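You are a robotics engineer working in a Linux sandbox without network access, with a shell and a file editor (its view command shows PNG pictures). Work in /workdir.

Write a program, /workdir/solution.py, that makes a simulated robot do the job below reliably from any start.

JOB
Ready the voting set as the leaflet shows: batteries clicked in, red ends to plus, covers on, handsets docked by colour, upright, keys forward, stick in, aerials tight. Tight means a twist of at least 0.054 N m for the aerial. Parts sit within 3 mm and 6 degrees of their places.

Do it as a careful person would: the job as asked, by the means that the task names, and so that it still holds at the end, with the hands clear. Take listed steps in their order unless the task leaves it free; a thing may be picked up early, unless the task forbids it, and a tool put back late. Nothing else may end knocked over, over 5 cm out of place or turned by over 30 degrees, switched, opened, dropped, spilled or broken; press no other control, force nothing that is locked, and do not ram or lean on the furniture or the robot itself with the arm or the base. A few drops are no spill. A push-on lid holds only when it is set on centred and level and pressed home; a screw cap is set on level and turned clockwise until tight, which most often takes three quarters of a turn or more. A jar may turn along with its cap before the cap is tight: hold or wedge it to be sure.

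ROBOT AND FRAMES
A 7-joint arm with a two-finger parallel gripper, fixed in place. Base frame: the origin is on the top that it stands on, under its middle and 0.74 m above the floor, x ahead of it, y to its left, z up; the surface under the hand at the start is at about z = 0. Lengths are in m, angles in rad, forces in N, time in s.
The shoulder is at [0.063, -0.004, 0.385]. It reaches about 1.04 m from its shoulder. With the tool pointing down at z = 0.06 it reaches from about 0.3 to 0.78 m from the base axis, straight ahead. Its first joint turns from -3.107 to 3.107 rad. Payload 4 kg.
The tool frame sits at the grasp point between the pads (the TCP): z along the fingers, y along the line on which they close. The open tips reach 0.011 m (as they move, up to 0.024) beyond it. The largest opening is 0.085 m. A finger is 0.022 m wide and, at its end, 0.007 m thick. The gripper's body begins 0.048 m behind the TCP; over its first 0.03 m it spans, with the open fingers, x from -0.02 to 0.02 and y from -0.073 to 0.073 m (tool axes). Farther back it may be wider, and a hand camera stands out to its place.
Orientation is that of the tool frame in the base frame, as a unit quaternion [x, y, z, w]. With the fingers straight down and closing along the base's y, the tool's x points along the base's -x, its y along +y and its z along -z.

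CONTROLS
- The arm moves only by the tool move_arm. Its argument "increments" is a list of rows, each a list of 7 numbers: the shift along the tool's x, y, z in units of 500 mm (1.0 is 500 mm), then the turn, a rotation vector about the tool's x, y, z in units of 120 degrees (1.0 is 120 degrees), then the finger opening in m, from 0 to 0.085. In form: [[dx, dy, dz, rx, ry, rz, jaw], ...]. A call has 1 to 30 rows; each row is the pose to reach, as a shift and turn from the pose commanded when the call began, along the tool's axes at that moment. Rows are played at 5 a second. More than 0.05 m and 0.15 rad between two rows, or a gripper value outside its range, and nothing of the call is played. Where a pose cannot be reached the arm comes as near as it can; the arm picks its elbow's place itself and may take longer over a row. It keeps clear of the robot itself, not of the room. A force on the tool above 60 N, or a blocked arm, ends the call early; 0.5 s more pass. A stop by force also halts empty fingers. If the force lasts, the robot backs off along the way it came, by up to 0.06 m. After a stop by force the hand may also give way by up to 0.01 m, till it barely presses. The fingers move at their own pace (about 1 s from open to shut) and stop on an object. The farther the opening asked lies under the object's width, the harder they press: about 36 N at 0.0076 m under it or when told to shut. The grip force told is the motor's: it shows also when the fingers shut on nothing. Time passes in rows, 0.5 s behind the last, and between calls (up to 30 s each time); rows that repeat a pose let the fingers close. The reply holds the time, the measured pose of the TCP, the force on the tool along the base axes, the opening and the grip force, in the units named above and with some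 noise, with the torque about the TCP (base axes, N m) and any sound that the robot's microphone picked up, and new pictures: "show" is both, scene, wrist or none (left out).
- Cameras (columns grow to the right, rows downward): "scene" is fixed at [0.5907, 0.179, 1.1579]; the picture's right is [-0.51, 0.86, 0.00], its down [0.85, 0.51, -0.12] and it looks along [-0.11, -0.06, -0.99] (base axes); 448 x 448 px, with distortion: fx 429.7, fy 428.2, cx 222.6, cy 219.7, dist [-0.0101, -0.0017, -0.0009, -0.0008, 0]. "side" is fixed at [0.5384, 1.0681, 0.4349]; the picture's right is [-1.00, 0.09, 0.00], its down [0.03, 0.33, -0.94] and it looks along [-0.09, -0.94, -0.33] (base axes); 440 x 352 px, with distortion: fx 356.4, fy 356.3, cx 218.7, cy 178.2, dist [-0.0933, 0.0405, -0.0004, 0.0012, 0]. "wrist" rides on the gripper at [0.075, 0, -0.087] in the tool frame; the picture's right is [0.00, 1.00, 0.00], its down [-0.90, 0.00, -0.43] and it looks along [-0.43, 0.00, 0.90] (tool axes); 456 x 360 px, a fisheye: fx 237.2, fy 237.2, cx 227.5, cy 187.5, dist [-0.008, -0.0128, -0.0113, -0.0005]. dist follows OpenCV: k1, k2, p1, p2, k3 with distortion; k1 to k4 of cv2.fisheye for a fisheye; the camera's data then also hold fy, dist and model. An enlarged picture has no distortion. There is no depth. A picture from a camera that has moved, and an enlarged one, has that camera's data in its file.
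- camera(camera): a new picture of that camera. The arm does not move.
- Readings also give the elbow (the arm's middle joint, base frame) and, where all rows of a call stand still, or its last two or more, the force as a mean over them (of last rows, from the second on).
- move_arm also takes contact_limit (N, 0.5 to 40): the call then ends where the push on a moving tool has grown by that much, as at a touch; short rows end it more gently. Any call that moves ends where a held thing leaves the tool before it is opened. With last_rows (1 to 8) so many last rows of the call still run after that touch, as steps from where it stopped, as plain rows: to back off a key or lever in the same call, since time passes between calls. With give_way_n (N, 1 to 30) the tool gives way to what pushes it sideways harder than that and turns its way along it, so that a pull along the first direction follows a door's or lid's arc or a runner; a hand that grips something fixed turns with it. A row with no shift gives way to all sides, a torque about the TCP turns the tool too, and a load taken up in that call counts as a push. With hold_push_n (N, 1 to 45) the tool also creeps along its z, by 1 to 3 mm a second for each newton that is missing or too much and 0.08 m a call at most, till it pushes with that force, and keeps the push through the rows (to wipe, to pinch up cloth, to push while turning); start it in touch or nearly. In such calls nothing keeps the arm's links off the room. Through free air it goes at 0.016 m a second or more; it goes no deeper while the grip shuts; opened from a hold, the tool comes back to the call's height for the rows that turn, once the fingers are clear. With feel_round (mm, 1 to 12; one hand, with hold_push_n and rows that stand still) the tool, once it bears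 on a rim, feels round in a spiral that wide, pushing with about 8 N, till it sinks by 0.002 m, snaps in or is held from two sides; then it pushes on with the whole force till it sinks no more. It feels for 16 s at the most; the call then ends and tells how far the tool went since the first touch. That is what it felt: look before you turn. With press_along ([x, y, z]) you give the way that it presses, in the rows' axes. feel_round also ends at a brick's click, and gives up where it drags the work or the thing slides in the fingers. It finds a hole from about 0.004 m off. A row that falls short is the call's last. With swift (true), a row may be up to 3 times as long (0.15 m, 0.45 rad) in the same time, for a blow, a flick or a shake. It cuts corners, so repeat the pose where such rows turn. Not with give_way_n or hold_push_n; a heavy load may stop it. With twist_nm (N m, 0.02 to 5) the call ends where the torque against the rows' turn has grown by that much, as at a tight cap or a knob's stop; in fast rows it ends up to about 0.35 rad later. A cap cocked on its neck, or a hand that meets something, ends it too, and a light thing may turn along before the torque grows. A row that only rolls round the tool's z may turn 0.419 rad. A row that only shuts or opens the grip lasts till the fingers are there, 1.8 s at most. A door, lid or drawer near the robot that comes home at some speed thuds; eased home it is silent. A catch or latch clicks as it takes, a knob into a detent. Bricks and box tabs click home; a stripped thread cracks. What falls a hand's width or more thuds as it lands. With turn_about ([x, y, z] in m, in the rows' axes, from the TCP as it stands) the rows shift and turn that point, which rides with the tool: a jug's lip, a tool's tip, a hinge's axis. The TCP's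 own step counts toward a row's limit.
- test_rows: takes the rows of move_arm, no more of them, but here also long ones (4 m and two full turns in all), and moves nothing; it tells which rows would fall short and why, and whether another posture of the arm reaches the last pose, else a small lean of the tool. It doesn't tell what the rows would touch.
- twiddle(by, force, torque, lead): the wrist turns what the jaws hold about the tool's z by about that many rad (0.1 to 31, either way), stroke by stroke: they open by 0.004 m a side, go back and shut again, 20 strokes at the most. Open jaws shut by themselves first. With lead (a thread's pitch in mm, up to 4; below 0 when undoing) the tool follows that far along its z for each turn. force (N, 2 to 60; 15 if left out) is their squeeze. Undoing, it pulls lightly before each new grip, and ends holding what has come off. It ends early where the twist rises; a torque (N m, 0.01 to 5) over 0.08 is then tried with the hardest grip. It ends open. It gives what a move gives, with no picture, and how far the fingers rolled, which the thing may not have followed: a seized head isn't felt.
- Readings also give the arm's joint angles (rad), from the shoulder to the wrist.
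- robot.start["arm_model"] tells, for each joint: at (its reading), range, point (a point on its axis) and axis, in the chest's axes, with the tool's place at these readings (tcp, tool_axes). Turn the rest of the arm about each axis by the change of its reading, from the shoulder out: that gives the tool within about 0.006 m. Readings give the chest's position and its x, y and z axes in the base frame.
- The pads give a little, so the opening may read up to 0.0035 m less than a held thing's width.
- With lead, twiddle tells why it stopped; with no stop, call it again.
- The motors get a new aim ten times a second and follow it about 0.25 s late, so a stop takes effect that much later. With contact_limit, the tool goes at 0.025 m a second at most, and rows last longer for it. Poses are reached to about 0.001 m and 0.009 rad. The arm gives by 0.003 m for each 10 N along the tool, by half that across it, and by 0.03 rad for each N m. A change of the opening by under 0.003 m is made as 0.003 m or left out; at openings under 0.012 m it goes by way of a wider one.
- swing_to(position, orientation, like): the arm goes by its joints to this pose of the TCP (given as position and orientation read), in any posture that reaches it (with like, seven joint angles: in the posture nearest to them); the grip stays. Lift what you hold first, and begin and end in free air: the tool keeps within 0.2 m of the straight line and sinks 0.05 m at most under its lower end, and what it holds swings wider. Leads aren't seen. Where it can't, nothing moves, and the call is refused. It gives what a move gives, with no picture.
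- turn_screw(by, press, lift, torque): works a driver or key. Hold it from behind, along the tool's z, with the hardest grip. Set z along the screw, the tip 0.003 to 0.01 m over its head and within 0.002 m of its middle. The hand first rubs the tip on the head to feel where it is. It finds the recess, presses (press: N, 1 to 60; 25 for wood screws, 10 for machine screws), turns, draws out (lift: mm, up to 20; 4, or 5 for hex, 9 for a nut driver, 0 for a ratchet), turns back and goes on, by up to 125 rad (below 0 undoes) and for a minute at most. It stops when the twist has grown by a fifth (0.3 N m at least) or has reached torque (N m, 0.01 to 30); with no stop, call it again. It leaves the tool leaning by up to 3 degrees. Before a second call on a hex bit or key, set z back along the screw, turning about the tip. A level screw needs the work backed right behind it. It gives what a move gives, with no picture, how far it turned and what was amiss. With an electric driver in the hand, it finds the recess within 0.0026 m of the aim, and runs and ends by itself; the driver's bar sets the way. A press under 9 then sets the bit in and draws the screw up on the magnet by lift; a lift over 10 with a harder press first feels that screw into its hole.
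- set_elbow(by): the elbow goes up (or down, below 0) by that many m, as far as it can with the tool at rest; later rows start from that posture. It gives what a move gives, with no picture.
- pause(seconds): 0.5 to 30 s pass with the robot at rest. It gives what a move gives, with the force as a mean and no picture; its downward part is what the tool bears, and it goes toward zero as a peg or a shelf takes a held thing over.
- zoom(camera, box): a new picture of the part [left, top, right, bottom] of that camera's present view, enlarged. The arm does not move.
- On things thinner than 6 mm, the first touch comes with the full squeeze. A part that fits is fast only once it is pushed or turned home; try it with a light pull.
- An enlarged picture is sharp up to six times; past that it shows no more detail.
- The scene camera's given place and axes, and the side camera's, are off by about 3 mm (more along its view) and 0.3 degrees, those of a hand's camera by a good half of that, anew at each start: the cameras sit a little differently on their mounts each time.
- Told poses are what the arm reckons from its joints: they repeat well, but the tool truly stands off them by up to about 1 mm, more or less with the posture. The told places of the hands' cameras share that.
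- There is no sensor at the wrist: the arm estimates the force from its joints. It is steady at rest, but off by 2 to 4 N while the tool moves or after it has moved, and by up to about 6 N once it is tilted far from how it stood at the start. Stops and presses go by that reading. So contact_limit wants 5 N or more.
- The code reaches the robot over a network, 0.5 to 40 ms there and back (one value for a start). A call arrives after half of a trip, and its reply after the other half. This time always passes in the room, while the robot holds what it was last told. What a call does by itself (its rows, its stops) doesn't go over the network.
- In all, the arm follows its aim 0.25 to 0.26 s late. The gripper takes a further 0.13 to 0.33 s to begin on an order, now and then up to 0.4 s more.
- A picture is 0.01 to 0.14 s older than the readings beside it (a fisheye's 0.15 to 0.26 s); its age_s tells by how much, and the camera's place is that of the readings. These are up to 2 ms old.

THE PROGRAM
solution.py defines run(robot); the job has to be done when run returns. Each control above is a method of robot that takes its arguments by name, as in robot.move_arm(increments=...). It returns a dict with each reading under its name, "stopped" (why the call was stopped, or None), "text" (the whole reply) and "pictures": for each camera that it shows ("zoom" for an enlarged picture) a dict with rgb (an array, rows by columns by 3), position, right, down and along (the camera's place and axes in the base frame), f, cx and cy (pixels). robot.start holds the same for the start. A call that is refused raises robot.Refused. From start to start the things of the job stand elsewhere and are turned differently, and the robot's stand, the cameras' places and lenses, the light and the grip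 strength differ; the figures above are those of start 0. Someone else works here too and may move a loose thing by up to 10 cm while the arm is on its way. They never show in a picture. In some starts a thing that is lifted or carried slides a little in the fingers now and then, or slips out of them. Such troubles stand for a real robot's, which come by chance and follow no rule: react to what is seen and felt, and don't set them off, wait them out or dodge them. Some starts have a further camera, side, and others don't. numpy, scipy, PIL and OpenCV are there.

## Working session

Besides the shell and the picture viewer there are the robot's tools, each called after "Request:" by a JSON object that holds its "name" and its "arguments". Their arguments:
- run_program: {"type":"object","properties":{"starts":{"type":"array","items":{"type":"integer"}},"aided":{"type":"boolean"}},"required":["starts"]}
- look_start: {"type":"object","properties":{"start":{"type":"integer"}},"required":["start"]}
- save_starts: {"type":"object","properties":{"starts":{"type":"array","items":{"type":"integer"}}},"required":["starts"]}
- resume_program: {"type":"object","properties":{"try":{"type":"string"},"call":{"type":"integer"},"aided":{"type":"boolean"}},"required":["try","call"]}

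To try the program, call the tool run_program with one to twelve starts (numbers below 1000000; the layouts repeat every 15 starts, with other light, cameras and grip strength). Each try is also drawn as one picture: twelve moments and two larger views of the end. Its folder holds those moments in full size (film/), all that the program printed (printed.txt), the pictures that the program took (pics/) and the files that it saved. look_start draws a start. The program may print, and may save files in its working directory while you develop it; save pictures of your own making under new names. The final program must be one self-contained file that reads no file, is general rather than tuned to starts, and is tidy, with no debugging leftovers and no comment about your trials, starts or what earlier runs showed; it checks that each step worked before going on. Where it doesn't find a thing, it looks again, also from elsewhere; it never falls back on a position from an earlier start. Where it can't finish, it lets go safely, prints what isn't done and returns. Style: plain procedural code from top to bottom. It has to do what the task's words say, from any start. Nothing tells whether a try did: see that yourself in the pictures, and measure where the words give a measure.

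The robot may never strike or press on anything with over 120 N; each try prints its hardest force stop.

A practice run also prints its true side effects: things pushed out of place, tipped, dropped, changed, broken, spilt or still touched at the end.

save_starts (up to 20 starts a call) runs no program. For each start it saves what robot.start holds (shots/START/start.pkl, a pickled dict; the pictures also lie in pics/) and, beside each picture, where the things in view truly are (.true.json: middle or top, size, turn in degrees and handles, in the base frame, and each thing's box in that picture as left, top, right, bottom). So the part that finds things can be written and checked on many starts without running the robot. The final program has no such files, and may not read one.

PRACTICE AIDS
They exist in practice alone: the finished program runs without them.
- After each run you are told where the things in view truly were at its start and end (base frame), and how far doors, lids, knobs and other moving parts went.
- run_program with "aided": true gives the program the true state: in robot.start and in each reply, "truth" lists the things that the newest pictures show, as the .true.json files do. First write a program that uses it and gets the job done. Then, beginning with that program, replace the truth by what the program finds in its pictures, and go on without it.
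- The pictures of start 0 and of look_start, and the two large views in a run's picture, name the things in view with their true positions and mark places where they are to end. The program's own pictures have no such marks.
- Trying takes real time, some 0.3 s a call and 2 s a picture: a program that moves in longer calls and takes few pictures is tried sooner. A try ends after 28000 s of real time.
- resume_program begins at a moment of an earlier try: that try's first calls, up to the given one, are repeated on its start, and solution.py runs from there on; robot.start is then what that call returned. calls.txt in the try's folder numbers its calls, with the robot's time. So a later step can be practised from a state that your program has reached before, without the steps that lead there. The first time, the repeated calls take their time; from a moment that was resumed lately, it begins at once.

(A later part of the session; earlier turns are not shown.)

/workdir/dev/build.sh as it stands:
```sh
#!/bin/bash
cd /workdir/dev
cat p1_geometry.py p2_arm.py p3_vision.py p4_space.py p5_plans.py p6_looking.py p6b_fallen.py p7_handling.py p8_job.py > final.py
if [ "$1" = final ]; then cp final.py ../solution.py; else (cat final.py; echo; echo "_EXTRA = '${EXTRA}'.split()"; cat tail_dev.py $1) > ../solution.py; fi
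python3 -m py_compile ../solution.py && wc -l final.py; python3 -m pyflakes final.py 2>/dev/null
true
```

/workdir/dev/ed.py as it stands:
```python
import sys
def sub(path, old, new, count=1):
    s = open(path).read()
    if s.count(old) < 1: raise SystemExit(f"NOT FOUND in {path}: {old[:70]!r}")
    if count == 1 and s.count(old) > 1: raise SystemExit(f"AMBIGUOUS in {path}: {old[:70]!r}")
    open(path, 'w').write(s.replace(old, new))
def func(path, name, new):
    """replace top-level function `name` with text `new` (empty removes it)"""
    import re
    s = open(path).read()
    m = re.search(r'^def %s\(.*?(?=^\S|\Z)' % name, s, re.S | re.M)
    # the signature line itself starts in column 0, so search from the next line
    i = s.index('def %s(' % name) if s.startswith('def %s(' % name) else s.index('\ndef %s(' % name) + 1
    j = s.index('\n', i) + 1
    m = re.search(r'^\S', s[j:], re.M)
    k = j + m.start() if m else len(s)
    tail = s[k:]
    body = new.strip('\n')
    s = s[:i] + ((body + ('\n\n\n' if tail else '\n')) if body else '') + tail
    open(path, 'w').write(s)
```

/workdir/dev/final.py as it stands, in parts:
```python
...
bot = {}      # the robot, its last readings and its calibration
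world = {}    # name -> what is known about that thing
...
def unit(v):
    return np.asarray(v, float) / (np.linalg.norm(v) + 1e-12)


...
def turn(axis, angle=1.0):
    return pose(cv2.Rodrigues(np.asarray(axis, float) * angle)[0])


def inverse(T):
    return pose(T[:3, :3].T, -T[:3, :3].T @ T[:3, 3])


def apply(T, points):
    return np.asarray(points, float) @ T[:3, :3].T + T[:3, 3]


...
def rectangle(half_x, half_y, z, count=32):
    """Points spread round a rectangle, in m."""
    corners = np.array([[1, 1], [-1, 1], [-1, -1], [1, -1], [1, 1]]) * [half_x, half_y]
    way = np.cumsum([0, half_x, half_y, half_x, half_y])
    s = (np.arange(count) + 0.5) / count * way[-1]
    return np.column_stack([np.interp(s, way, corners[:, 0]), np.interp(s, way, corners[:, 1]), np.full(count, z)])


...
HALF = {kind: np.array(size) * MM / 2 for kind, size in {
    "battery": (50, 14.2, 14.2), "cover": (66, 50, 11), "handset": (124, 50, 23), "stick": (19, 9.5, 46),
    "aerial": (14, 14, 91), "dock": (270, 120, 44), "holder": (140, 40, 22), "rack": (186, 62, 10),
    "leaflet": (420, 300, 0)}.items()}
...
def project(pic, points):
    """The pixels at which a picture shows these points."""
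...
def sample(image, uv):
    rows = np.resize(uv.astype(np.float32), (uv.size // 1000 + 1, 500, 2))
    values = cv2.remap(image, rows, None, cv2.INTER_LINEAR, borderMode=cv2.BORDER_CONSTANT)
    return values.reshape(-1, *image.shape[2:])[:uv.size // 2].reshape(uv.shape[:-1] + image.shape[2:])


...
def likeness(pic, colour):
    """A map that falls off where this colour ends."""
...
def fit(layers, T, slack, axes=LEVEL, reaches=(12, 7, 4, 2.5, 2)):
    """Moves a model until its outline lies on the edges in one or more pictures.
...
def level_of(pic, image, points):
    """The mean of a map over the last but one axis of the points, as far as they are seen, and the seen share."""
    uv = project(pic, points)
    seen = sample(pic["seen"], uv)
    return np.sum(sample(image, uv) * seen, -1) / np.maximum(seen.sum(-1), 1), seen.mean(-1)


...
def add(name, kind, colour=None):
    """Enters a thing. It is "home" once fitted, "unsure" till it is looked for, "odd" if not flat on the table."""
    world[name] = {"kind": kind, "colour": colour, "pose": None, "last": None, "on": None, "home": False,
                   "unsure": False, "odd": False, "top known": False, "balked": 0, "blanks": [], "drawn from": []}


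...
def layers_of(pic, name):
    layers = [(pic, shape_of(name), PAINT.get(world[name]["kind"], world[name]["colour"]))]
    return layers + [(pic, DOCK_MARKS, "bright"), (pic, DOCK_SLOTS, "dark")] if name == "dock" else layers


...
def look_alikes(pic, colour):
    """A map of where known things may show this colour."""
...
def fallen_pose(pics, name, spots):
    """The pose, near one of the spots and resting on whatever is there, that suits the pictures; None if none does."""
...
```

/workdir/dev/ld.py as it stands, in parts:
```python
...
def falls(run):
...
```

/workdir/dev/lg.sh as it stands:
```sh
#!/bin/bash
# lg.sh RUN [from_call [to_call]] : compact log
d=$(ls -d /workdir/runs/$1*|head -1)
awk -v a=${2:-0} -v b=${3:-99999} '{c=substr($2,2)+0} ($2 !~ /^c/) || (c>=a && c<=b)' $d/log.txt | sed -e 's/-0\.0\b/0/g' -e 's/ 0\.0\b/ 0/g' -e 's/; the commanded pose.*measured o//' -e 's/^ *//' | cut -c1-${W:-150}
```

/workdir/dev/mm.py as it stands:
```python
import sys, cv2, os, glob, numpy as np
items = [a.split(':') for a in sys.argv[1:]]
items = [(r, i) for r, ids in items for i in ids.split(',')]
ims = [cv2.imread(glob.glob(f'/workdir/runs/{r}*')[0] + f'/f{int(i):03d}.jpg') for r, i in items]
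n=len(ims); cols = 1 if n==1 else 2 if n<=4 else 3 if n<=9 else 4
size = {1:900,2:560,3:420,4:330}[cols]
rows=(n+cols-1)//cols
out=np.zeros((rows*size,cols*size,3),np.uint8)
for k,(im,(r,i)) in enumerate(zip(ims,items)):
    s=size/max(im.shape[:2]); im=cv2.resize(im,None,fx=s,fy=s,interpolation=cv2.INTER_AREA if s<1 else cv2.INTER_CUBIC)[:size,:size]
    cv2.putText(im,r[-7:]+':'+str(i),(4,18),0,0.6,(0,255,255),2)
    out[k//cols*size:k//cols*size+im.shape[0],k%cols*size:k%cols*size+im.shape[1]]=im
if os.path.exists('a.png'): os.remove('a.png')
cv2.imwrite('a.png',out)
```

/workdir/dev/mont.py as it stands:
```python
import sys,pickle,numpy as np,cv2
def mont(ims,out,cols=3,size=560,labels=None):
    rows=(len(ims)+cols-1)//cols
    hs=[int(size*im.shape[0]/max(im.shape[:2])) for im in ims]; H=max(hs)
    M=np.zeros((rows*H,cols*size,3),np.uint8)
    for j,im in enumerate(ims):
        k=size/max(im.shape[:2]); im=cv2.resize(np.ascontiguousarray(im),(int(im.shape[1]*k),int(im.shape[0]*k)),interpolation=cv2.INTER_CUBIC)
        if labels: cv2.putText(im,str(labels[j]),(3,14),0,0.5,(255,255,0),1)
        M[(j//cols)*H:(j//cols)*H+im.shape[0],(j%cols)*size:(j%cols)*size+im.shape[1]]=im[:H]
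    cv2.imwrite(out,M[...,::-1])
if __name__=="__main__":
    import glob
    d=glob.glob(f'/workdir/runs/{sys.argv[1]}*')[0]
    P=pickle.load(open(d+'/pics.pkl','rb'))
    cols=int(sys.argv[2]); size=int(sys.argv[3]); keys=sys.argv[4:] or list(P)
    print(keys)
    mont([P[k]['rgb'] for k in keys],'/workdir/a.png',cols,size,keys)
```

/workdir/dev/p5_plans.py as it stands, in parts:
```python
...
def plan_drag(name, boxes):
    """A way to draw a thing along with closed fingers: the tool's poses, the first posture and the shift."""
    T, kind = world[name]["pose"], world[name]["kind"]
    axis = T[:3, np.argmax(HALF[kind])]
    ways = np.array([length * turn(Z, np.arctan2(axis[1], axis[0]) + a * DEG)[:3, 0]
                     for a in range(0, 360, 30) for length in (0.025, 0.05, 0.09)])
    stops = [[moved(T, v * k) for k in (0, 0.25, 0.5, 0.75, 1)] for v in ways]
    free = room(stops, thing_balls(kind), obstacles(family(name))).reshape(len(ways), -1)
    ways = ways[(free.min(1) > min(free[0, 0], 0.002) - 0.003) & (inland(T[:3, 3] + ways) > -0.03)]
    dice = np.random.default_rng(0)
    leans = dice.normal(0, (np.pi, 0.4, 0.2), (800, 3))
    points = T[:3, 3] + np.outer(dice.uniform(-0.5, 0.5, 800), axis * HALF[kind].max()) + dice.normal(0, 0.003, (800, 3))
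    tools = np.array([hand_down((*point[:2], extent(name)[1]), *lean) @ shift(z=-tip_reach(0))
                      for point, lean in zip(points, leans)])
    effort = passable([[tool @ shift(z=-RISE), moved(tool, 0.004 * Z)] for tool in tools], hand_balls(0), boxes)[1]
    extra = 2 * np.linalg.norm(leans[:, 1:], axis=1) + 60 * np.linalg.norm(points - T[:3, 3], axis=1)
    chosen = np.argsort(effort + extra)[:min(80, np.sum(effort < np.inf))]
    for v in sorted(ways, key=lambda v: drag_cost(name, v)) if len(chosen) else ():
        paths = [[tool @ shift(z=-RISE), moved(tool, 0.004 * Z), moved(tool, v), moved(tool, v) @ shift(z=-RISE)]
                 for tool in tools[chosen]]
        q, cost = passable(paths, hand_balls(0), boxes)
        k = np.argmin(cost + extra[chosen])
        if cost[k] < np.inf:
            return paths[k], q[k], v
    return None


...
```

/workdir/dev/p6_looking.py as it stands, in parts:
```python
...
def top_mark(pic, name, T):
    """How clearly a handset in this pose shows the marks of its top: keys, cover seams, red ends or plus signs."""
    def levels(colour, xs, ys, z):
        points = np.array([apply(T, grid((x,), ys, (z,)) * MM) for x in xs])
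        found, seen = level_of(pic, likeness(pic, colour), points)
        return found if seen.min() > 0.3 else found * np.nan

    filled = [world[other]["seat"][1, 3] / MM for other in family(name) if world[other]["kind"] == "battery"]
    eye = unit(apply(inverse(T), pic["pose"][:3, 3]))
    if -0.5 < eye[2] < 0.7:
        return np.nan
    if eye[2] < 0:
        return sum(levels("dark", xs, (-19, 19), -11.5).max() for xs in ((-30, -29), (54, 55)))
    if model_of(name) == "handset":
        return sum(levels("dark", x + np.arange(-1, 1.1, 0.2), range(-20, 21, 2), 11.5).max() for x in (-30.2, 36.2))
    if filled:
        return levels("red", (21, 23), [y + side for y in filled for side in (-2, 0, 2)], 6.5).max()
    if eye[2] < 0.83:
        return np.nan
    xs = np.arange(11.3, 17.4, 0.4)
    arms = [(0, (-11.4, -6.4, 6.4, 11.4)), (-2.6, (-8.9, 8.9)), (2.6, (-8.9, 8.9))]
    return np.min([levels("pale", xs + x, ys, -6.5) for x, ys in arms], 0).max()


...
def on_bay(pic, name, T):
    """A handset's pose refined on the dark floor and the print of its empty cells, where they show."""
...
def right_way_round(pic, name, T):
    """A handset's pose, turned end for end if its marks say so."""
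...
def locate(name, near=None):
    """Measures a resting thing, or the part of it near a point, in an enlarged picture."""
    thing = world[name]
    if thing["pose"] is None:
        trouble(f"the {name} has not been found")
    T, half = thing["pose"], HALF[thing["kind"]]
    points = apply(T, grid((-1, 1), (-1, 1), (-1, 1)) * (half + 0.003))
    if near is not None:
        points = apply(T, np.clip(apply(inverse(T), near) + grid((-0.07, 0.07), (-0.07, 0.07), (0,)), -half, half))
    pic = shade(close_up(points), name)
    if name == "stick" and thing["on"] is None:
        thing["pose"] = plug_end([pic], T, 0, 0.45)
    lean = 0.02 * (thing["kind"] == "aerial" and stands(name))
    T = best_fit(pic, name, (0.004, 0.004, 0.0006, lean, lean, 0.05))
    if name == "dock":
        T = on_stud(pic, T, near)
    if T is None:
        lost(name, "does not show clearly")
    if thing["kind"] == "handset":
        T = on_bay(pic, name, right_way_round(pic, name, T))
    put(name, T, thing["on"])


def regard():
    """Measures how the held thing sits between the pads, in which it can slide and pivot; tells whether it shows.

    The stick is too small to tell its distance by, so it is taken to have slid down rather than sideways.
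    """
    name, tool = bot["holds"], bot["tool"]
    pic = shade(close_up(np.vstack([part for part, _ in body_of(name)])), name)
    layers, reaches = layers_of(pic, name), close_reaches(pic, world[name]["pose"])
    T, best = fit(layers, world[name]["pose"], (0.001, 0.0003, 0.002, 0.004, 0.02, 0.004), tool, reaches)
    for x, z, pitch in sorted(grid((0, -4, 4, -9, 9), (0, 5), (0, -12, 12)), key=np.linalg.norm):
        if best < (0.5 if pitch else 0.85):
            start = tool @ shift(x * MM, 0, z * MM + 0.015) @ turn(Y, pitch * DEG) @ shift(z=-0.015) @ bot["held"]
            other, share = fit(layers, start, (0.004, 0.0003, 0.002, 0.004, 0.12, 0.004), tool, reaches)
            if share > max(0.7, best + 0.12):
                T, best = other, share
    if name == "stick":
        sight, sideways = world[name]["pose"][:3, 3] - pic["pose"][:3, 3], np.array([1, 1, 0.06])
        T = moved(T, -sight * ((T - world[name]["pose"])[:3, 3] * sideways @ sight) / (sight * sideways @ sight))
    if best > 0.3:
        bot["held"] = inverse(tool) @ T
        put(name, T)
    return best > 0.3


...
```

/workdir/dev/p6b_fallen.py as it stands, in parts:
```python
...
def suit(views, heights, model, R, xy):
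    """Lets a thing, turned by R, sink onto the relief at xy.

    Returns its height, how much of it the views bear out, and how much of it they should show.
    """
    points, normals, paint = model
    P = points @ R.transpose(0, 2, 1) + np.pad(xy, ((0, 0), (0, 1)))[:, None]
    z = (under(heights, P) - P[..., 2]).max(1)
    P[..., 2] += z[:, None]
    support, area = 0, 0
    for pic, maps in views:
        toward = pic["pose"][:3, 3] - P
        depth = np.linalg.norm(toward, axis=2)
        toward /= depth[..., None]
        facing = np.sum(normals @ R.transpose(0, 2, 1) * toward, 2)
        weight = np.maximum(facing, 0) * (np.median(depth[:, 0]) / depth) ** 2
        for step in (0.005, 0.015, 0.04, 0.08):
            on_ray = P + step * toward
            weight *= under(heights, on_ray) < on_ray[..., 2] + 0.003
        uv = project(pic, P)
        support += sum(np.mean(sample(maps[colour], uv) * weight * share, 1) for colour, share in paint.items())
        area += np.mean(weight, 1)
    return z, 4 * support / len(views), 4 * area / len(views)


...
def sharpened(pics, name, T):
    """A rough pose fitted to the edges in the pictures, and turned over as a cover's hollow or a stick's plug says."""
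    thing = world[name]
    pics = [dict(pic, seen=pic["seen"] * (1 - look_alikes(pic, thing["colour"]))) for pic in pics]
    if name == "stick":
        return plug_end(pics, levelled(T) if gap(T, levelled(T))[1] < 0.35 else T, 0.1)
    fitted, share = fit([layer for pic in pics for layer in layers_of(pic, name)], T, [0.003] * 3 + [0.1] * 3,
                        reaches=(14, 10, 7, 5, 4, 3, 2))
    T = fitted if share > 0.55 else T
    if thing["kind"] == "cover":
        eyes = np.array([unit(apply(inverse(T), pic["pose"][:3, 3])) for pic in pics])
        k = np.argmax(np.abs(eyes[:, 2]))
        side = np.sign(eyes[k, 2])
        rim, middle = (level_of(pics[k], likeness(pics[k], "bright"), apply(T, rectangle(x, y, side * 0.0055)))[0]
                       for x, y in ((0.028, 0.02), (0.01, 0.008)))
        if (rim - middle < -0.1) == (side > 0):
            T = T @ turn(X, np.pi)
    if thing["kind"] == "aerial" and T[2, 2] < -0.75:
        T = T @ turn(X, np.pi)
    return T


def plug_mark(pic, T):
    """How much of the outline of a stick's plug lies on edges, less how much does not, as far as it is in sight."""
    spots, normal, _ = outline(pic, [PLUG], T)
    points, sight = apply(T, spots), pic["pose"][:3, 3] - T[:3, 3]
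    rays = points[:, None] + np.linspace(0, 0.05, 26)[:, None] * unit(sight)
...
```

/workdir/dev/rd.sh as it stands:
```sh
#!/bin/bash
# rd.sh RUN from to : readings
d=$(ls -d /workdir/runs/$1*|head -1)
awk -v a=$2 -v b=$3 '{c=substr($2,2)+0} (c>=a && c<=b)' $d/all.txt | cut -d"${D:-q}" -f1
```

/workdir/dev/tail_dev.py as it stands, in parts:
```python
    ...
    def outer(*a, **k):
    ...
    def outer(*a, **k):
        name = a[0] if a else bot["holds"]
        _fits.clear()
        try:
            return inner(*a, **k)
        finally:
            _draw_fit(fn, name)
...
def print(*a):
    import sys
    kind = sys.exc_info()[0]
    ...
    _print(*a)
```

View /workdir/dev/a.png

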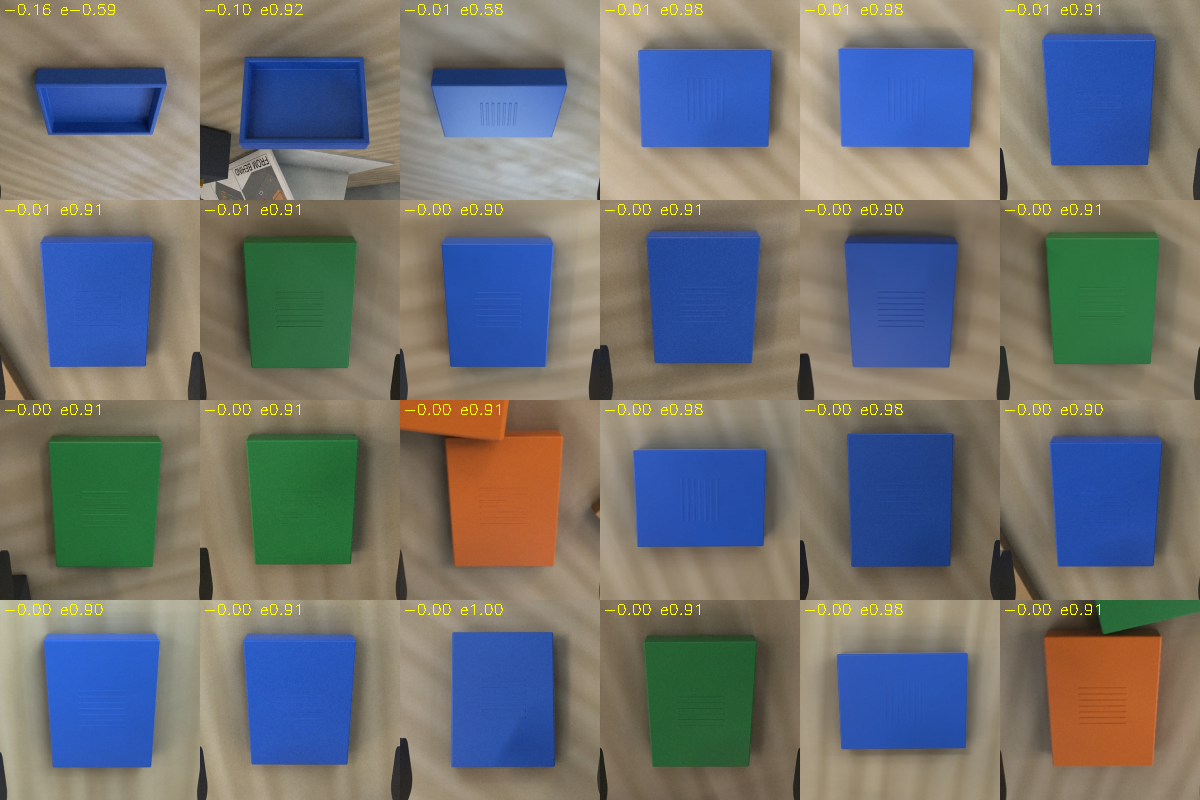

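```bash
cd /workdir/dev; cat > t_hollow2.py <<'EOF'
from ld import *
from final import *
import os
for d in sorted(glob.glob('/workdir/runs/0*')):
    run = os.path.basename(d)
    if not os.path.exists(d + '/falls.pkl') or int(run[:3]) < 28: continue
    seen = set()
    try:
      for pics, name, spots, truth in falls(run):
        if 'cover' not in name or len(pics) < 2 or not truth: continue
        key = str(truth['centre'])
        if key in seen: continue
        seen.add(key)
        for t in F.world.values():
            for k, v in (('drawn from', []), ('blanks', []), ('odd', False), ('balked', 0)): t.setdefault(k, v)
        T = fallen_pose(pics, name, spots)
        if T is None: continue
        pics = [dict(pic, seen=pic["seen"] * (1 - look_alikes(pic, world[name]["colour"]))) for pic in pics]
        fitted, share = fit([layer for pic in pics for layer in layers_of(pic, name)], T, [0.003] * 3 + [0.1] * 3, reaches=(14, 10, 7, 5, 4, 3, 2))
        T = fitted if share > 0.55 else T
        out = []
        for pic in pics:
            eye = unit(apply(inverse(T), pic["pose"][:3, 3]))[2]; side = np.sign(eye)
            m = likeness(pic, "bright")
            rim, mid = (sample(m, project(pic, apply(T, rectangle(x, y, side * 0.0055)))) for x, y in ((0.028, 0.02), (0.01, 0.008)))
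            out.append('eye %.2f mean %5.2f med %5.2f' % (abs(eye), rim.mean() - mid.mean(), np.median(rim) - np.median(mid)))
        print(run, name, 'tilt', truth['tilt'], 'share %.2f' % share, *out, sep=' | ')
    except Exception as e: print(run, 'ERR', e)
EOF
python3 t_hollow2.py
```

```text
029_start3 | orange cover | tilt | 0 | share 0.78 | eye 0.91 mean -0.00 med -0.00 | eye 0.93 mean  0.01 med  0.01
033_start7 | orange cover | tilt | 0 | share 0.88 | eye 0.99 mean  0.00 med  0.00 | eye 0.75 mean  0.00 med  0.00
034_start4 | green cover | tilt | 0 | share 0.70 | eye 0.95 mean  0.01 med  0.01 | eye 0.90 mean  0.00 med -0.00
043_start46 | green cover | tilt | 29 | share 0.97 | eye 0.98 mean  0.00 med  0.00 | eye 0.74 mean  0.00 med  0.00
043_start46 | blue cover | tilt | 0 | share 1.00 | eye 1.00 mean  0.00 med  0.00 | eye 0.75 mean  0.01 med  0.02
043_start47 | orange cover | tilt | 0 | share 0.99 | eye 1.00 mean  0.01 med  0.01 | eye 0.73 mean  0.00 med  0.00
043_start47 | orange cover | tilt | 0 | share 0.97 | eye 0.92 mean  0.01 med  0.01 | eye 0.93 mean  0.01 med  0.01
043_start48 | blue cover | tilt | 0 | share 1.00 | eye 0.91 mean -0.00 med -0.00 | eye 0.93 mean  0.01 med  0.01
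043_start52 | orange cover | tilt | 0 | share 1.00 | eye 0.93 mean  0.01 med  0.01 | eye 0.74 mean  0.01 med  0.01
043_start57 | orange cover | tilt | 0 | share 0.83 | eye 0.93 mean  0.01 med  0.01 | eye 0.91 mean  0.00 med  0.01
044_start11 | orange cover | tilt | 0 | share 0.77 | eye 0.92 mean  0.01 med  0.01 | eye 0.93 mean  0.01 med  0.01
044_start11 | orange cover | tilt | 0 | share 0.77 | eye 0.92 mean  0.01 med  0.01 | eye 0.92 mean  0.00 med  0.00
044_start14 | orange cover | tilt | 0 | share 0.96 | eye 0.93 mean  0.01 med  0.01 | eye 0.93 mean  0.00 med  0.00
044_start14 | orange cover | tilt | 0 | share 0.97 | eye 0.93 mean  0.01 med  0.00 | eye 0.92 mean -0.00 med -0.00
044_start14 | blue cover | tilt | 6 | share 1.00 | eye 0.89 mean  0.01 med  0.00 | eye 0.97 mean -0.00 med  0.00
044_start14 | blue cover | tilt | 180 | share 0.98 | eye 0.93 mean -0.21 med -0.16 | eye 0.92 mean -0.11 med -0.10
044_start14 | blue cover | tilt | 0 | share 1.00 | eye 0.93 mean -0.00 med  0.00 | eye 0.73 mean  0.00 med  0.01
044_start19 | orange cover | tilt | 0 | share 0.91 | eye 0.94 mean  0.00 med  0.00 | eye 0.92 mean -0.00 med  0.00
044_start19 | orange cover | tilt | 0 | share 0.72 | eye 0.93 mean -0.01 med  0.00 | eye 0.92 mean -0.01 med -0.00
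044_start46 | blue cover | tilt | 0 | share 1.00 | eye 1.00 mean  0.00 med  0.00 | eye 0.75 mean  0.01 med  0.02
044_start46 | blue cover | tilt | 0 | share 1.00 | eye 1.00 mean  0.00 med  0.00 | eye 0.75 mean  0.01 med  0.01
044_start49 | orange cover | tilt | 0 | share 0.97 | eye 0.92 mean  0.01 med  0.01 | eye 0.92 mean  0.00 med  0.00
044_start50 | orange cover | tilt | 0 | share 0.97 | eye 0.93 mean  0.00 med -0.00 | eye 0.92 mean  0.00 med  0.00
```

```bash
cd /workdir/dev; cat > e.py <<'EOF'
from ed import *
sub('p6b_fallen.py', '''    if thing["kind"] == "cover":
        eyes = np.array([unit(apply(inverse(T), pic["pose"][:3, 3])) for pic in pics])
        k = np.argmax(np.abs(eyes[:, 2]))
        side = np.sign(eyes[k, 2])
        rim, middle = (level_of(pics[k], likeness(pics[k], "bright"), apply(T, rectangle(x, y, side * 0.0055)))[0]
                       for x, y in ((0.028, 0.02), (0.01, 0.008)))
        if (rim - middle < -0.1) == (side > 0):
            T = T @ turn(X, np.pi)
    if thing["kind"] == "aerial" and T[2, 2] < -0.75:
        T = T @ turn(X, np.pi)
    return T
''', '''    if thing["kind"] == "cover":
        return outside_out(max(pics, key=lambda pic: abs(facing(pic, T))), T)
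    return T @ turn(X, np.pi) if thing["kind"] == "aerial" and T[2, 2] < -0.75 else T


def facing(pic, T):
    """How squarely the camera looks onto a thing's z side (1) or the opposite one (-1)."""
    return unit(apply(inverse(T), pic["pose"][:3, 3]))[2]


def outside_out(pic, T):
    """A cover's pose, turned over if the side in view is not the one expected: its hollow has a shaded rim."""
    side = np.sign(facing(pic, T))
    rings = np.array([apply(T, rectangle(x, y, side * 0.0055)) for x, y in ((0.028, 0.02), (0.01, 0.008))])
    rim, middle = np.median(sample(likeness(pic, "bright"), project(pic, rings)), 1)
    return T @ turn(X, np.pi) if (rim - middle < -0.05) == (side > 0) else T
''')
sub('p6_looking.py', '''        T = on_bay(pic, name, right_way_round(pic, name, T))
''', '''        T = on_bay(pic, name, right_way_round(pic, name, T))
    if thing["kind"] == "cover" and abs(facing(pic, T)) > 0.55:
        T = outside_out(pic, T)
''')
sub('p6_looking.py', '''    eye = unit(apply(inverse(T), pic["pose"][:3, 3]))
    if -0.5 < eye[2] < 0.7:
        return np.nan
    if eye[2] < 0:''', '''    squareness = facing(pic, T)
    if -0.5 < squareness < 0.7:
        return np.nan
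    if squareness < 0:''')
sub('p6_looking.py', '''    if eye[2] < 0.83:''', '''    if squareness < 0.83:''')
sub('p6b_fallen.py', '''        facing = np.sum(normals @ R.transpose(0, 2, 1) * toward, 2)
        weight = np.maximum(facing, 0) *''', '''        squareness = np.sum(normals @ R.transpose(0, 2, 1) * toward, 2)
        weight = np.maximum(squareness, 0) *''')
EOF
python3 e.py; ./build.sh; ./lg.sh 044_start35 1332 1475 | grep -v "low way\|followed\|take .* fn\|line_up" | cut -c1-170 | head -70
```

```text
2502 final.py
1690.2 c1332  move_aside aerial 2 list
1697.0 c1339    locate f111 aerial 2 d [2.7 -2.7 0.1 0.1 0.7 -0.2] share 0.54 at [794.5 -425.7 49.6 0.3 0.6 -41.5]
1708.6 c1348    -> {pitch=0.524 offset=0.000 width=0.011 opening=0.027 cost=0.525 total=0.627}
1708.6 c1348   set_down [510.0 -330.0 45.5 0 0 -30.0]
1714.1 c1352     regard f112 aerial 2 d [0.3 -0.5 0.2 0.6 -0.8 0] share 0.67 at [509.7 -331.1 105.8 0.1 -1.1 -30.1]
1714.1 c1353     -> [510.0 -330.0 45.5 0 0 -30.0]
1719.6 c1357    press 0.0683 3
1723.1 c1362     -> 0.0843
1723.1 c1362    let_go
1724.6 c1363     -> aerial 2
1732.8 c1370   locate f113 aerial 2 d [-0.1 -0.7 0 0.2 -0.2 0.2] share 0.89 at [510.5 -329.8 45.5 0.2 -0.3 -29.9]
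1743.9 c1379   -> {pitch=0.000 offset=0.000 width=0.011 opening=0.027 cost=0.006 total=0.687}
1744.9 c1381  regard f114 aerial 2 d [0.5 0.1 -0.8 0.1 0.4 0] share 0.73 at [511.4 -330.2 104.6 0.3 0.1 -29.9]
1749.7 c1384   regard f115 aerial 2 d [-0.9 -1.4 1.0 -2.1 2.2 0] share 0.46 at [726.6 -244.2 157.0 -0.6 3.2 -59.5]
1749.7 c1386   locate f116 dock d [-0.6 -0.1 -0.3 0 0 0.4] share 0.74 at [632.2 -164.7 22.5 0 0 -59.1]
1749.7 c1386   -> [728.4 -243.5 96.0 0 0 -59.1]
1758.3 c1394  locate f117 dock d [-0.2 0.3 0 0 0 0] share 0.83 at [632.3 -164.4 22.5 0 0 -59.1]
1758.3 c1394  feel_in [728.5 -243.2 96.0 0 0 -59.1] 0.0030 3 3.5000
1761.7 c1397   press 0.1361 3.5000
1764.6 c1401    -> 0.1414
1781.3 c1402   press 0.1361 1.5000
1782.7 c1404    -> 0.1382
1784.2 c1405   -> False
1786.7 c1408   regard f118 aerial 2 d [-0.2 -0.1 -0.9 -1.4 1.2 0] share 0.44 at [728.9 -243.8 155.5 -0.5 1.7 -59.1]
1786.7 c1410   locate f119 dock d [0.1 -0.6 0 0 0 -0.4] share 0.73 at [631.8 -164.8 22.6 0 0 -59.5]
1786.7 c1410   -> [727.4 -244.3 96.1 0 0 -59.5]
1795.6 c1418  locate f120 dock d [0.2 -0.1 0 0 0 0.1] share 0.70 at [631.8 -165.0 22.5 0 0 -59.4]
1795.6 c1418  feel_in [727.4 -244.5 96.0 0 0 -59.4] 0.0030 4.5000 3.5000
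1801.8 c1424   press 0.1369 3.5000
1805.4 c1429    -> 0.1423
1822.1 c1430   press 0.1369 1.5000
1823.5 c1432    -> 0.1429
1824.8 c1433   -> False
1827.1 c1436   regard f121 aerial 2 d [-0.3 -0.6 -1.2 -2.3 2.5 0] share 0.45 at [727.4 -244.2 154.9 -0.8 3.4 -59.3]
1827.1 c1438   locate f122 dock d [-0.3 0 -0.1 0 0 0] share 0.79 at [631.6 -164.8 22.4 0 0 -59.4]
1827.1 c1438   -> [727.3 -244.2 95.9 0 0 -59.4]
1835.9 c1446  locate f123 dock d [-4.5 -4.5 0 0 0 0] share 0.71 at [625.4 -163.1 22.4 0 0 -59.4]
1835.9 c1446  feel_in [721.1 -242.5 95.9 0 0 -59.4] 0.0030 6 3.5000
1842.2 c1452   press 0.1385 3.5000
1843.6 c1454    -> 0.1440
1860.3 c1455   press 0.1385 1.5000
1861.0 c1456    -> 0.1440
1862.3 c1457   -> False
1862.3 c1457  trouble the aerial 2 does not go in
1862.3 c1457  set_down [510.0 -310.0 45.5 0 0 -90.0]
1866.7 c1460    regard f124 aerial 2 d [-7.1 -6.4 -4.9 -5.1 5.3 0.1] share 0.37 at [503.7 -302.7 101.3 0 8.2 -89.8]
1866.7 c1461    -> [510.0 -310.0 45.5 0 0 -90.0]
1874.5 c1467   press 0.0721 3
1876.0 c1469    -> 0.0919
1876.0 c1469   let_go
1877.5 c1470    -> aerial 2
1879.2 c1471   trouble the aerial 2 did not come to rest as planned
1879.2 c1471  survey
```

```bash
cd /workdir/dev; python3 mm.py 044_start35:113,114,115,117,118,120,121,123,124
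```

```text
(no output)
```

View /workdir/dev/a.png

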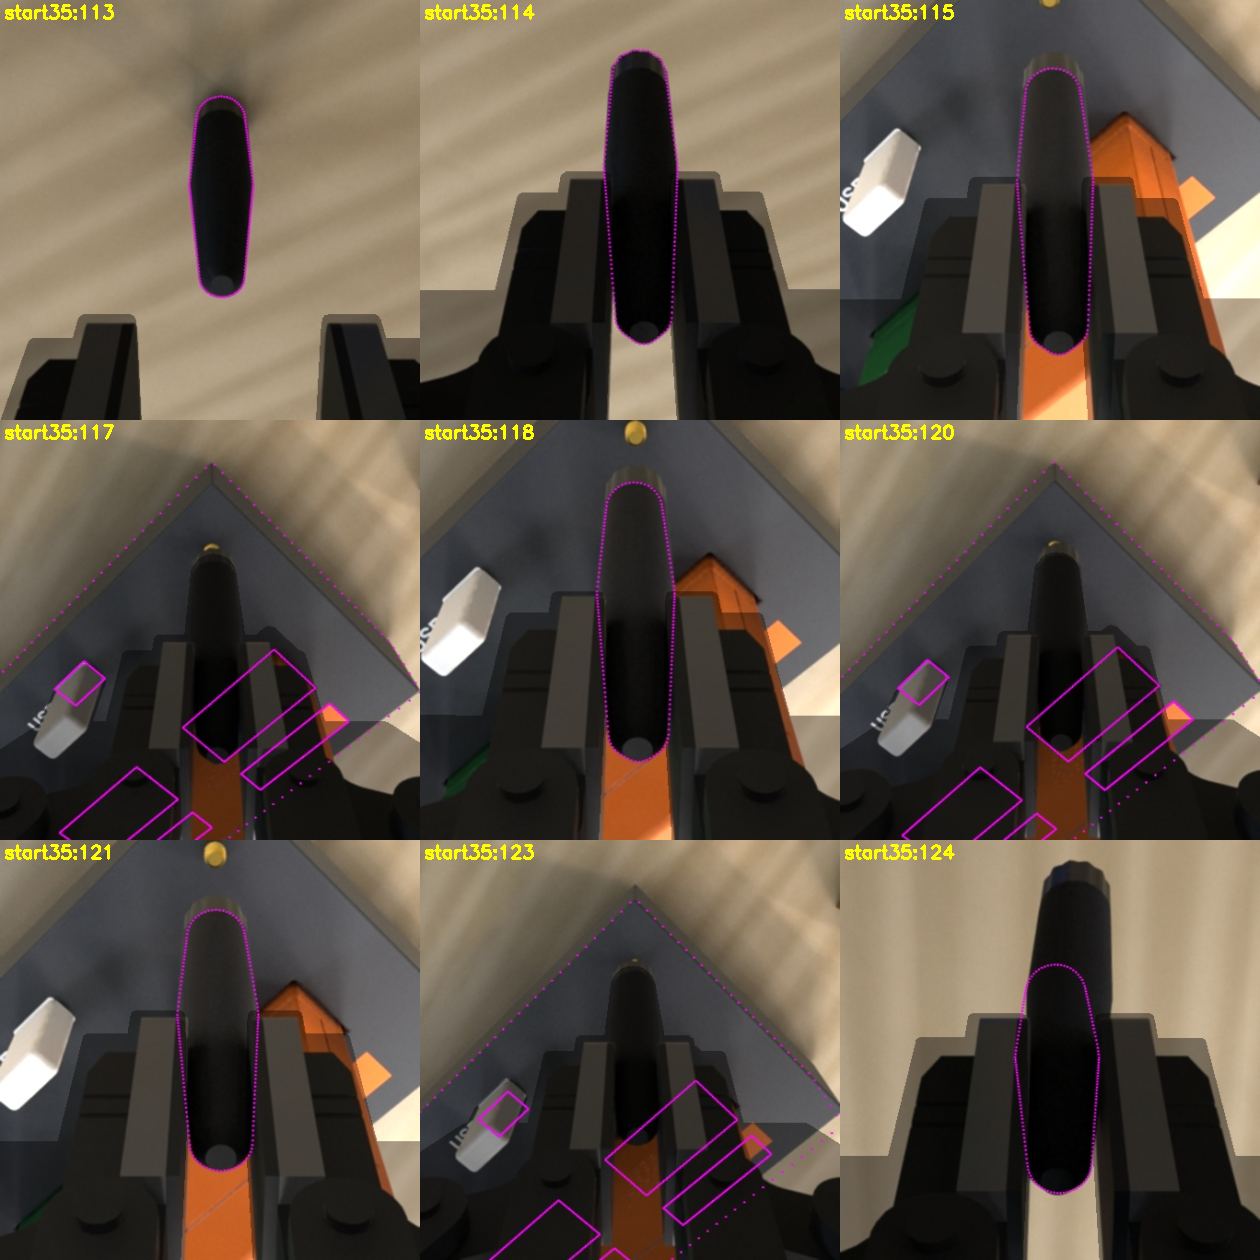

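```bash
cd /workdir/dev; for r in /workdir/runs/04[2-4]*; do awk -v r=$(basename $r) '/regard f.* aerial/ {prev=$0; getline nx; if (nx ~ /locate.*dock/) {sub(/.*regard /,"",prev); sub(/ at .*/,"",prev); print r, prev, "| before:", last} ; l=prev; sub(/.* d /,"",l); sub(/ at .*/,"",l); last=l}' $r/log.txt; done | cut -c1-170; grep -c "" /dev/null; grep -h -A8 "feel_in .* 0.0030" /workdir/runs/04[2-4]*/log.txt | grep -c "sank"
```

```text
042_start32 f072 aerial 1 d [0.4 0.0 -0.2 0.4 -0.5 -0.0] share 0.49 | before: [0.1 0.1 -0.1 -0.4 0.2 0.0] share 0.77
042_start32 f077 aerial 2 d [-0.3 -0.1 0.7 -0.0 0.1 0.0] share 0.79 | before: [-0.6 -1.5 0.0 -2.1 0.6 -0.0] share 0.72
042_start33 f076 aerial 1 d [-0.4 0.6 0.8 0.0 -0.0 -0.0] share 0.77 | before: [0.2 -0.0 0.0 0.7 -0.3 -0.0] share 0.77
042_start33 f085 aerial 2 d [-0.3 0.6 0.2 -0.1 -0.0 0.0] share 0.75 | before: [0.0 -0.3 0.1 0.3 -0.2 0.0] share 0.75
042_start36 f147 aerial 1 d [0.5 -0.3 0.5 0.3 -0.2 -0.0] share 0.49 | before: [-0.0 0.1 -0.1 0.1 -0.5 -0.0] share 0.73
042_start36 f154 aerial 2 d [0.1 0.1 0.4 -0.1 0.2 0.0] share 0.62 | before: [-0.0 0.1 -0.1 0.0 0.2 -0.0] share 0.75
042_start38 f070 aerial 1 d [0.3 0.3 0.1 -0.1 0.1 -0.0] share 0.77 | before: [-0.2 0.5 0.5 -0.3 0.1 -0.0] share 0.78
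042_start38 f075 aerial 2 d [0.2 1.1 0.8 1.7 -0.5 -0.0] share 0.62 | before: [-0.2 -0.6 -1.8 -2.5 0.3 0.0] share 0.55
042_start39 f068 aerial 2 d [0.2 0.4 0.2 0.1 0.1 -0.0] share 0.77 | before: [0.9 1.1 -0.1 1.6 -1.4 0.0] share 0.73
042_start39 f073 aerial 1 d [0.5 -1.2 0.5 -2.3 -0.6 -0.0] share 0.48 | before: [-0.6 1.5 0.2 2.1 0.4 -0.0] share 0.72
042_start43 f089 aerial 1 d [-0.1 -0.3 0.4 -0.2 0.0 0.0] share 0.63 | before: [0.1 0.2 -0.1 0.2 0.5 0.0] share 0.77
042_start43 f096 aerial 2 d [-0.3 -0.1 0.4 0.1 0.0 -0.0] share 0.77 | before: [0.1 0.1 0.1 0.1 0.3 -0.0] share 0.77
043_start45 f103 aerial 1 d [0.1 0.2 0.6 0.2 0.1 -0.0] share 0.64 | before: [0.2 -0.5 -0.4 0.1 0.4 0.0] share 0.73
043_start45 f112 aerial 2 d [0.3 -1.5 1.7 -2.2 -1.4 -0.0] share 0.39 | before: [0.7 -0.1 -0.5 -0.2 0.4 0.0] share 0.74
043_start45 f120 aerial 2 d [0.2 -1.5 0.3 -2.5 0.9 -0.1] share 0.46 | before: [0.1 -0.0 -0.9 0.5 0.2 0.0] share 0.62
043_start47 f107 aerial 1 d [0.1 -0.6 0.6 0.1 -0.1 -0.0] share 0.76 | before: [-2.5 -0.1 1.0 -0.0 2.1 0.0] share 0.74
043_start47 f112 aerial 2 d [-0.1 -0.5 -0.1 -0.2 0.2 -0.0] share 0.76 | before: [-0.4 -1.4 -0.2 -2.1 0.7 -0.0] share 0.71
043_start48 f094 aerial 1 d [-0.1 -0.1 1.0 -0.2 -0.5 -0.0] share 0.62 | before: [0.3 0.4 0.1 -0.1 0.3 -0.0] share 0.78
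043_start48 f105 aerial 2 d [0.1 -0.2 0.1 -0.0 0.2 0.0] share 0.49 | before: [0.1 0.1 0.3 0.0 0.4 0.0] share 0.73
043_start52 f111 aerial 2 d [-0.1 -0.5 1.0 0.1 -0.1 -0.0] share 0.74 | before: [0.1 0.2 0.5 0.2 0.1 -0.0] share 0.71
043_start52 f120 aerial 1 d [-1.2 0.2 0.6 1.2 2.1 0.0] share 0.46 | before: [0.6 -0.5 1.9 0.4 0.7 0.0] share 0.82
043_start55 f090 aerial 1 d [0.7 0.4 1.2 -0.2 0.2 -0.0] share 0.74 | before: [0.9 -0.8 -1.2 -1.9 -1.5 -0.0] share 0.70
043_start55 f095 aerial 2 d [0.3 0.2 1.1 0.0 -0.1 0.0] share 0.54 | before: [1.6 -0.3 0.0 -0.4 -2.4 0.0] share 0.70
044_start11 f105 aerial 1 d [-0.1 0.5 0.2 0.2 -0.3 -0.0] share 0.66 | before: [0.8 -0.7 -1.5 0.4 -2.7 0.0] share 0.66
044_start11 f110 aerial 2 d [0.0 0.2 -0.0 1.2 -0.7 0.0] share 0.42 | before: [0.2 0.7 -1.3 1.0 -0.8 0.0] share 0.38
044_start14 f122 aerial 2 d [-0.1 0.3 0.6 -0.0 0.3 -0.0] share 0.36 | before: [1.6 -0.4 -0.6 0.0 -2.5 0.0] share 0.74
044_start14 f129 aerial 1 d [-0.2 -0.3 0.2 0.2 -0.0 -0.0] share 0.56 | before: [0.2 0.3 0.1 0.0 0.5 -0.0] share 0.82
044_start19 f114 aerial 1 d [0.3 0.1 0.0 0.2 -0.0 -0.0] share 0.76 | before: [-0.2 -0.2 0.4 0.1 0.3 -0.0] share 0.75
044_start19 f121 aerial 2 d [0.1 -0.2 -0.1 -0.2 -0.2 -0.0] share 0.76 | before: [-0.6 -0.3 -0.4 -0.7 0.0 -0.0] share 0.60
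044_start35 f108 aerial 1 d [1.6 -0.5 1.0 0.2 -2.6 0.0] share 0.38 | before: [0.1 0.4 -0.1 0.3 -0.2 0.0] share 0.71
044_start35 f115 aerial 2 d [-0.9 -1.4 1.0 -2.1 2.2 -0.0] share 0.46 | before: [0.5 0.1 -0.8 0.1 0.4 -0.0] share 0.73
044_start35 f118 aerial 2 d [-0.2 -0.1 -0.9 -1.4 1.2 -0.0] share 0.44 | before: [-0.9 -1.4 1.0 -2.1 2.2 -0.0] share 0.46
044_start35 f121 aerial 2 d [-0.3 -0.6 -1.2 -2.3 2.5 -0.0] share 0.45 | before: [-0.2 -0.1 -0.9 -1.4 1.2 -0.0] share 0.44
044_start35 f133 aerial 2 d [-0.0 0.3 0.3 0.1 0.1 -0.0] share 0.60 | before: [0.1 -0.0 0.4 -0.1 -0.5 -0.0] share 0.83
044_start46 f114 aerial 1 d [-0.6 -0.5 0.7 0.2 0.2 -0.0] share 0.68 | before: [-1.5 -0.3 -0.8 0.2 2.6 0.0] share 0.71
044_start46 f153 aerial 2 d [0.4 0.4 -1.1 0.5 0.1 0.0] share 0.73 | before: [0.3 -0.7 -0.5 -0.1 0.5 0.0] share 0.59
044_start49 f096 aerial 2 d [-0.2 0.4 0.1 0.0 0.2 -0.0] share 0.30 | before: [-0.1 0.4 -0.5 0.4 -0.5 -0.0] share 0.32
044_start49 f103 aerial 1 d [-0.2 0.2 -0.2 0.2 -0.0 -0.0] share 0.72 | before: [-0.1 0.1 -0.6 0.6 0.1 -0.0] share 0.71
044_start50 f090 aerial 1 d [0.2 -0.2 0.2 0.0 -0.0 -0.0] share 0.76 | before: [-0.1 -0.2 0.0 0.2 -0.1 0.0] share 0.70
044_start50 f128 aerial 2 d [0.2 -0.0 0.6 -0.0 0.2 -0.0] share 0.76 | before: [0.4 -0.3 0.1 0.1 0.0 0.0] share 0.74
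0
5
```

```bash
cd /workdir/dev; cat > e.py <<'EOF'
from ed import *
sub('p6_looking.py', '''    The stick is too small to tell its distance by, so it is taken to have slid down rather than sideways.
''', '''    The stick is too small to tell its distance by, so it is taken to have slid down rather than sideways.
    An aerial's nut hardly shows against the dock, so only a good fit counts for it.
''')
sub('p6_looking.py', '''    if best > 0.3:
        bot["held"]''', '''    if best > (0.52 if world[name]["kind"] == "aerial" else 0.3):
        bot["held"]''')
EOF
python3 e.py; ./build.sh; ./lg.sh 044_start19 618 700 | grep -v "low way\|followed\|take .* fn\|line_up" | cut -c1-190 | head -40;  ./rd.sh 044_start19 640 651 | cut -c1-120; grep -h "did not come to rest" /workdir/runs/04[2-4]*/log.txt | wc -l; grep -h " set_down " /workdir/runs/04[2-4]*/log.txt | wc -l
```

```text
2503 final.py
708.7 c618   move_aside orange handset list
718.2 c625     top lead 0.41
718.2 c625     locate f049 orange handset d [0.7 0.3 -0.2 0 0 0] share 0.93 at [475.5 -185.2 11.7 0 0 83.7]
729.3 c634     -> {pitch=0.524 offset=0.000 width=0.050 opening=0.066 cost=0.650 total=0.909}
729.3 c634    set_down [450.0 -210.0 62.0 69.3 -69.3 69.3]
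733.7 c636      TEST drop orange handset [452.7 -205.7 114.9 62.6 -60.3 72.6]
748.5 c645      regard f050 orange handset d [-10.4 -0.4 7.5 0.1 -7.6 0] share 0.82 at [449.7 -218.0 111.9 74.9 -74.5 65.6]
748.5 c646      -> [450.0 -210.0 62.0 69.3 -69.3 69.3]
751.0 c648     !! stopped in row 4: the force on the tool changed by as much as was asked; the commanded pose now lies on the ro [] z 120.4 F [-0.1, 1
752.5 c649     let_go
753.6 c650      -> orange handset
755.2 c651     trouble the orange handset did not come to rest as planned
755.2 c651   survey
760.4 c658    fallen f051 orange handset [452.2 -202.5 61.9 69.2 -68.2 68.8] yaw 33 tilt 89 truth ([0.451, -0.202, 0.062], -90.0, 90) 0.9s
760.4 c658    overview f052
760.4 c658    examine orange handset
778.4 c667     fallen f053 orange handset [451.7 -202.8 61.5 69.3 -69.3 69.3] yaw 90 tilt 90 truth ([0.451, -0.202, 0.062], -90.0, 90) 1.5s
784.7 c672    top lead nan
784.7 c672    locate f054 orange handset d [-0.1 -0.3 0.6 0 0 0] share 0.86 at [452.1 -202.8 61.9 69.6 -69.1 69.6]
792.6 c678    -> {pitch=0.000 offset=0.000 width=0.050 opening=0.066 cost=0.004 total=0.095}
795.2 c679    TEST drop orange handset [595.9 -104.4 153.9 41.6 -82.9 41.8]
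798.2 c681    trouble the orange handset slipped out of the fingers
799.9 c682   survey
805.1 c688    fallen f055 orange handset [596.0 -104.3 105.7 45.2 -80.8 46.3] yaw 83 tilt 89 truth ([0.595, -0.103, 0.107], -157.0, 90) 1.0s
805.1 c688    overview f056
805.1 c688    examine orange handset
823.4 c696     fallen f057 orange handset [594.8 -103.7 105.5 42.8 -82.4 42.8] yaw 168 tilt 90 truth ([0.595, -0.103, 0.107], -157.0, 90) 1.5s
823.4 c696   move_aside orange handset
741.6 c640 [474.7 -179.8 86.0 104.1 -116.4 27.6] F [-0.9, -0.8, -0.3] M [0.08, -0.22, 0.21] w 0.05 35.7 
744.9 c641 [453.1 -219.3 122.5 -98.1 99.0 46.7] F [0.2, 1.6, 1.7] M [-0.53, -0.19, -0.16] w 0.05 35.6 
746.6 c642 [453.4 -218.2 122.8 -98.2 99.1 46.6] F [-0.9, 0.9, 1.5] M [-0.36, -0.34, -0.21] w 0.05 36.5 
747.5 c643 [449.8 -224.8 128.7 -90.9 90.8 52.5] F [0.0, 1.5, 0.5] M [-0.58, -0.18, -0.24] w 0.05 36.4 
748.5 c644 [449.4 -224.9 128.4 -90.8 90.9 52.5] F [-0.3, 1.0, -0.3] M [-0.45, -0.22, -0.27] w 0.05 36.1 
749.7 c647 [450.4 -214.4 128.5 -95.8 95.8 47.1] F [-0.8, 0.9, 0.3] M [-0.47, -0.22, -0.32] w 0.05 35.7 
751.0 c648 [450.9 -214.9 120.4 -95.8 95.9 47.3] F [-0.1, 1.6, 1.5] M [-0.41, -0.08, -0.16] w 0.05 36.0 
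752.5 c649 [450.7 -214.9 120.4 -95.8 95.8 47.2] F [-0.1, 1.4, 1.3] M [-0.43, -0.13, -0.18] w 0.05 36.2 
753.6 c650 [450.7 -214.9 120.4 -95.8 95.8 47.2] F [0.0, 1.5, 1.1] M [-0.45, -0.16, -0.18] w 0.0664 0.1 
755.2 c651 [450.4 -214.5 180.4 -95.8 95.8 47.2] F [0.0, 0.2, 0.6] M [-0.18, -0.16, -0.09] w 0.0664 0.1 
8
266
```

```bash
cd /workdir/dev; cat build.sh; sed -n 220,300p tail_dev.py; awk 'length > 120 {print FILENAME": "FNR": "length}' p*.py; python3 -m pyflakes final.py 2>&1 | head; python3 - <<'EOF'
import re, ast
src = open('/workdir/dev/final.py').read()
tree = ast.parse(src)
for n in tree.body:
    names = [n.name] if isinstance(n, ast.FunctionDef) else [t.id for t in getattr(n, 'targets', []) if isinstance(t, ast.Name)]
    for name in names:
        if len(re.findall(r'\b' + name + r'\b', src)) < 2: print('unused', name)
EOF
```

```text
#!/bin/bash
cd /workdir/dev
cat p1_geometry.py p2_arm.py p3_vision.py p4_space.py p5_plans.py p6_looking.py p6b_fallen.py p7_handling.py p8_job.py > final.py
if [ "$1" = final ]; then cp final.py ../solution.py; else (cat final.py; echo; echo "_EXTRA = '${EXTRA}'.split()"; cat tail_dev.py $1) > ../solution.py; fi
python3 -m py_compile ../solution.py && wc -l final.py; python3 -m pyflakes final.py 2>/dev/null
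true
                raise
        return call


_states = {}
_run = run


def run(robot):
    try:
        if robot.start["clock"] == 0:
            pickle.dump(robot.start, open("start.pkl", "wb"))
            _run(_Robot(robot))
        else:
            _resume(_Robot(robot))
    except Exception:
        log(traceback.format_exc())
        print("CRASH", traceback.format_exc()[-300:])
    log("end")
    _all.close()
    _pics.close()
    _falls.close()


def _restore(robot, folder, call, skip_survey=True):
    import glob, os
    folder = glob.glob("/workdir/runs/" + folder + "*")[0]
    f = open(folder + "/states.pkl", "rb")
    while True:
        try:
            s, c = pickle.load(f), pickle.load(f)
        except Exception:
            break
        if c > call:
            break
        state = s
    bot.update(state[0]); world.update(state[1])
    bot["robot"] = robot
    bot.update({"calibrated": True}); bot.setdefault("misses", []); bot.setdefault("bumps", [])
    global survey
    if skip_survey and not bot['holds'] and not any(t.get('unsure') for t in world.values()):
        real = survey

        def survey():
            global survey
            survey = real
    for t in world.values():
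        t.setdefault("trusted", t["last"]), t.setdefault("odd", False), t.setdefault("unsure", False), t.setdefault("top known", False), t.setdefault("balked", 0), t.setdefault("blanks", []), t.setdefault("drawn from", [])
    _state["calls"] = call
    now = robot.start
    path = folder + "/start.pkl"
    robot.start = pickle.load(open(path if os.path.exists(path) else "/workdir/shots/%s/start.pkl" % folder.split("start")[-1], "rb"))
    pickle.dump(robot.start, open("start.pkl", "wb"))
    if "position" in now:
        note(now)


def _auto(robot, skip_survey=True):
    import glob
    now = robot.start
    for path in sorted(glob.glob("/workdir/runs/*/all.txt")):
        for line in open(path):
            w = line.replace("[", " ").split()
            if len(w) > 4 and abs(float(w[0]) - now["clock"]) < 0.06 and np.abs(np.array(w[2:5], float) / 1000 - now["position"]).max() < 0.001:
                _restore(robot, path.split("/")[-2], int(w[1][1:]), skip_survey)
                log("RESUMED", path, w[1])
                return
    raise Exception("no such moment")


def _resume(robot):
    _auto(robot)
    left = work()
    finish()
    print("Not done:", left)


_print = print


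def print(*a):
p5_plans.py: 239: 121
python3.13: No module named pyflakes
unused run
```

```bash
cd /workdir/dev; cat > e.py <<'EOF'
from ed import *
sub('p5_plans.py', '''    points = T[:3, 3] + np.outer(dice.uniform(-0.5, 0.5, 800), axis * HALF[kind].max()) + dice.normal(0, 0.003, (800, 3))
''', '''    points = T[:3, 3] + np.outer(dice.uniform(-0.5, 0.5, 800), axis * HALF[kind].max())
    points += dice.normal(0, 0.003, points.shape)
''')
EOF
python3 e.py; ./build.sh; sed -n 1093,1098p /workdir/runs/044_start57/calls.txt | cut -c1-120
```

```text
2504 final.py
1093 1343.1 s move_arm
1094 1344.2 s move_arm
1095 1345.8 s move_arm
1096 1350.4 s swing_to
1097 1355.0 s swing_to
1098 1356.0 s pause
```

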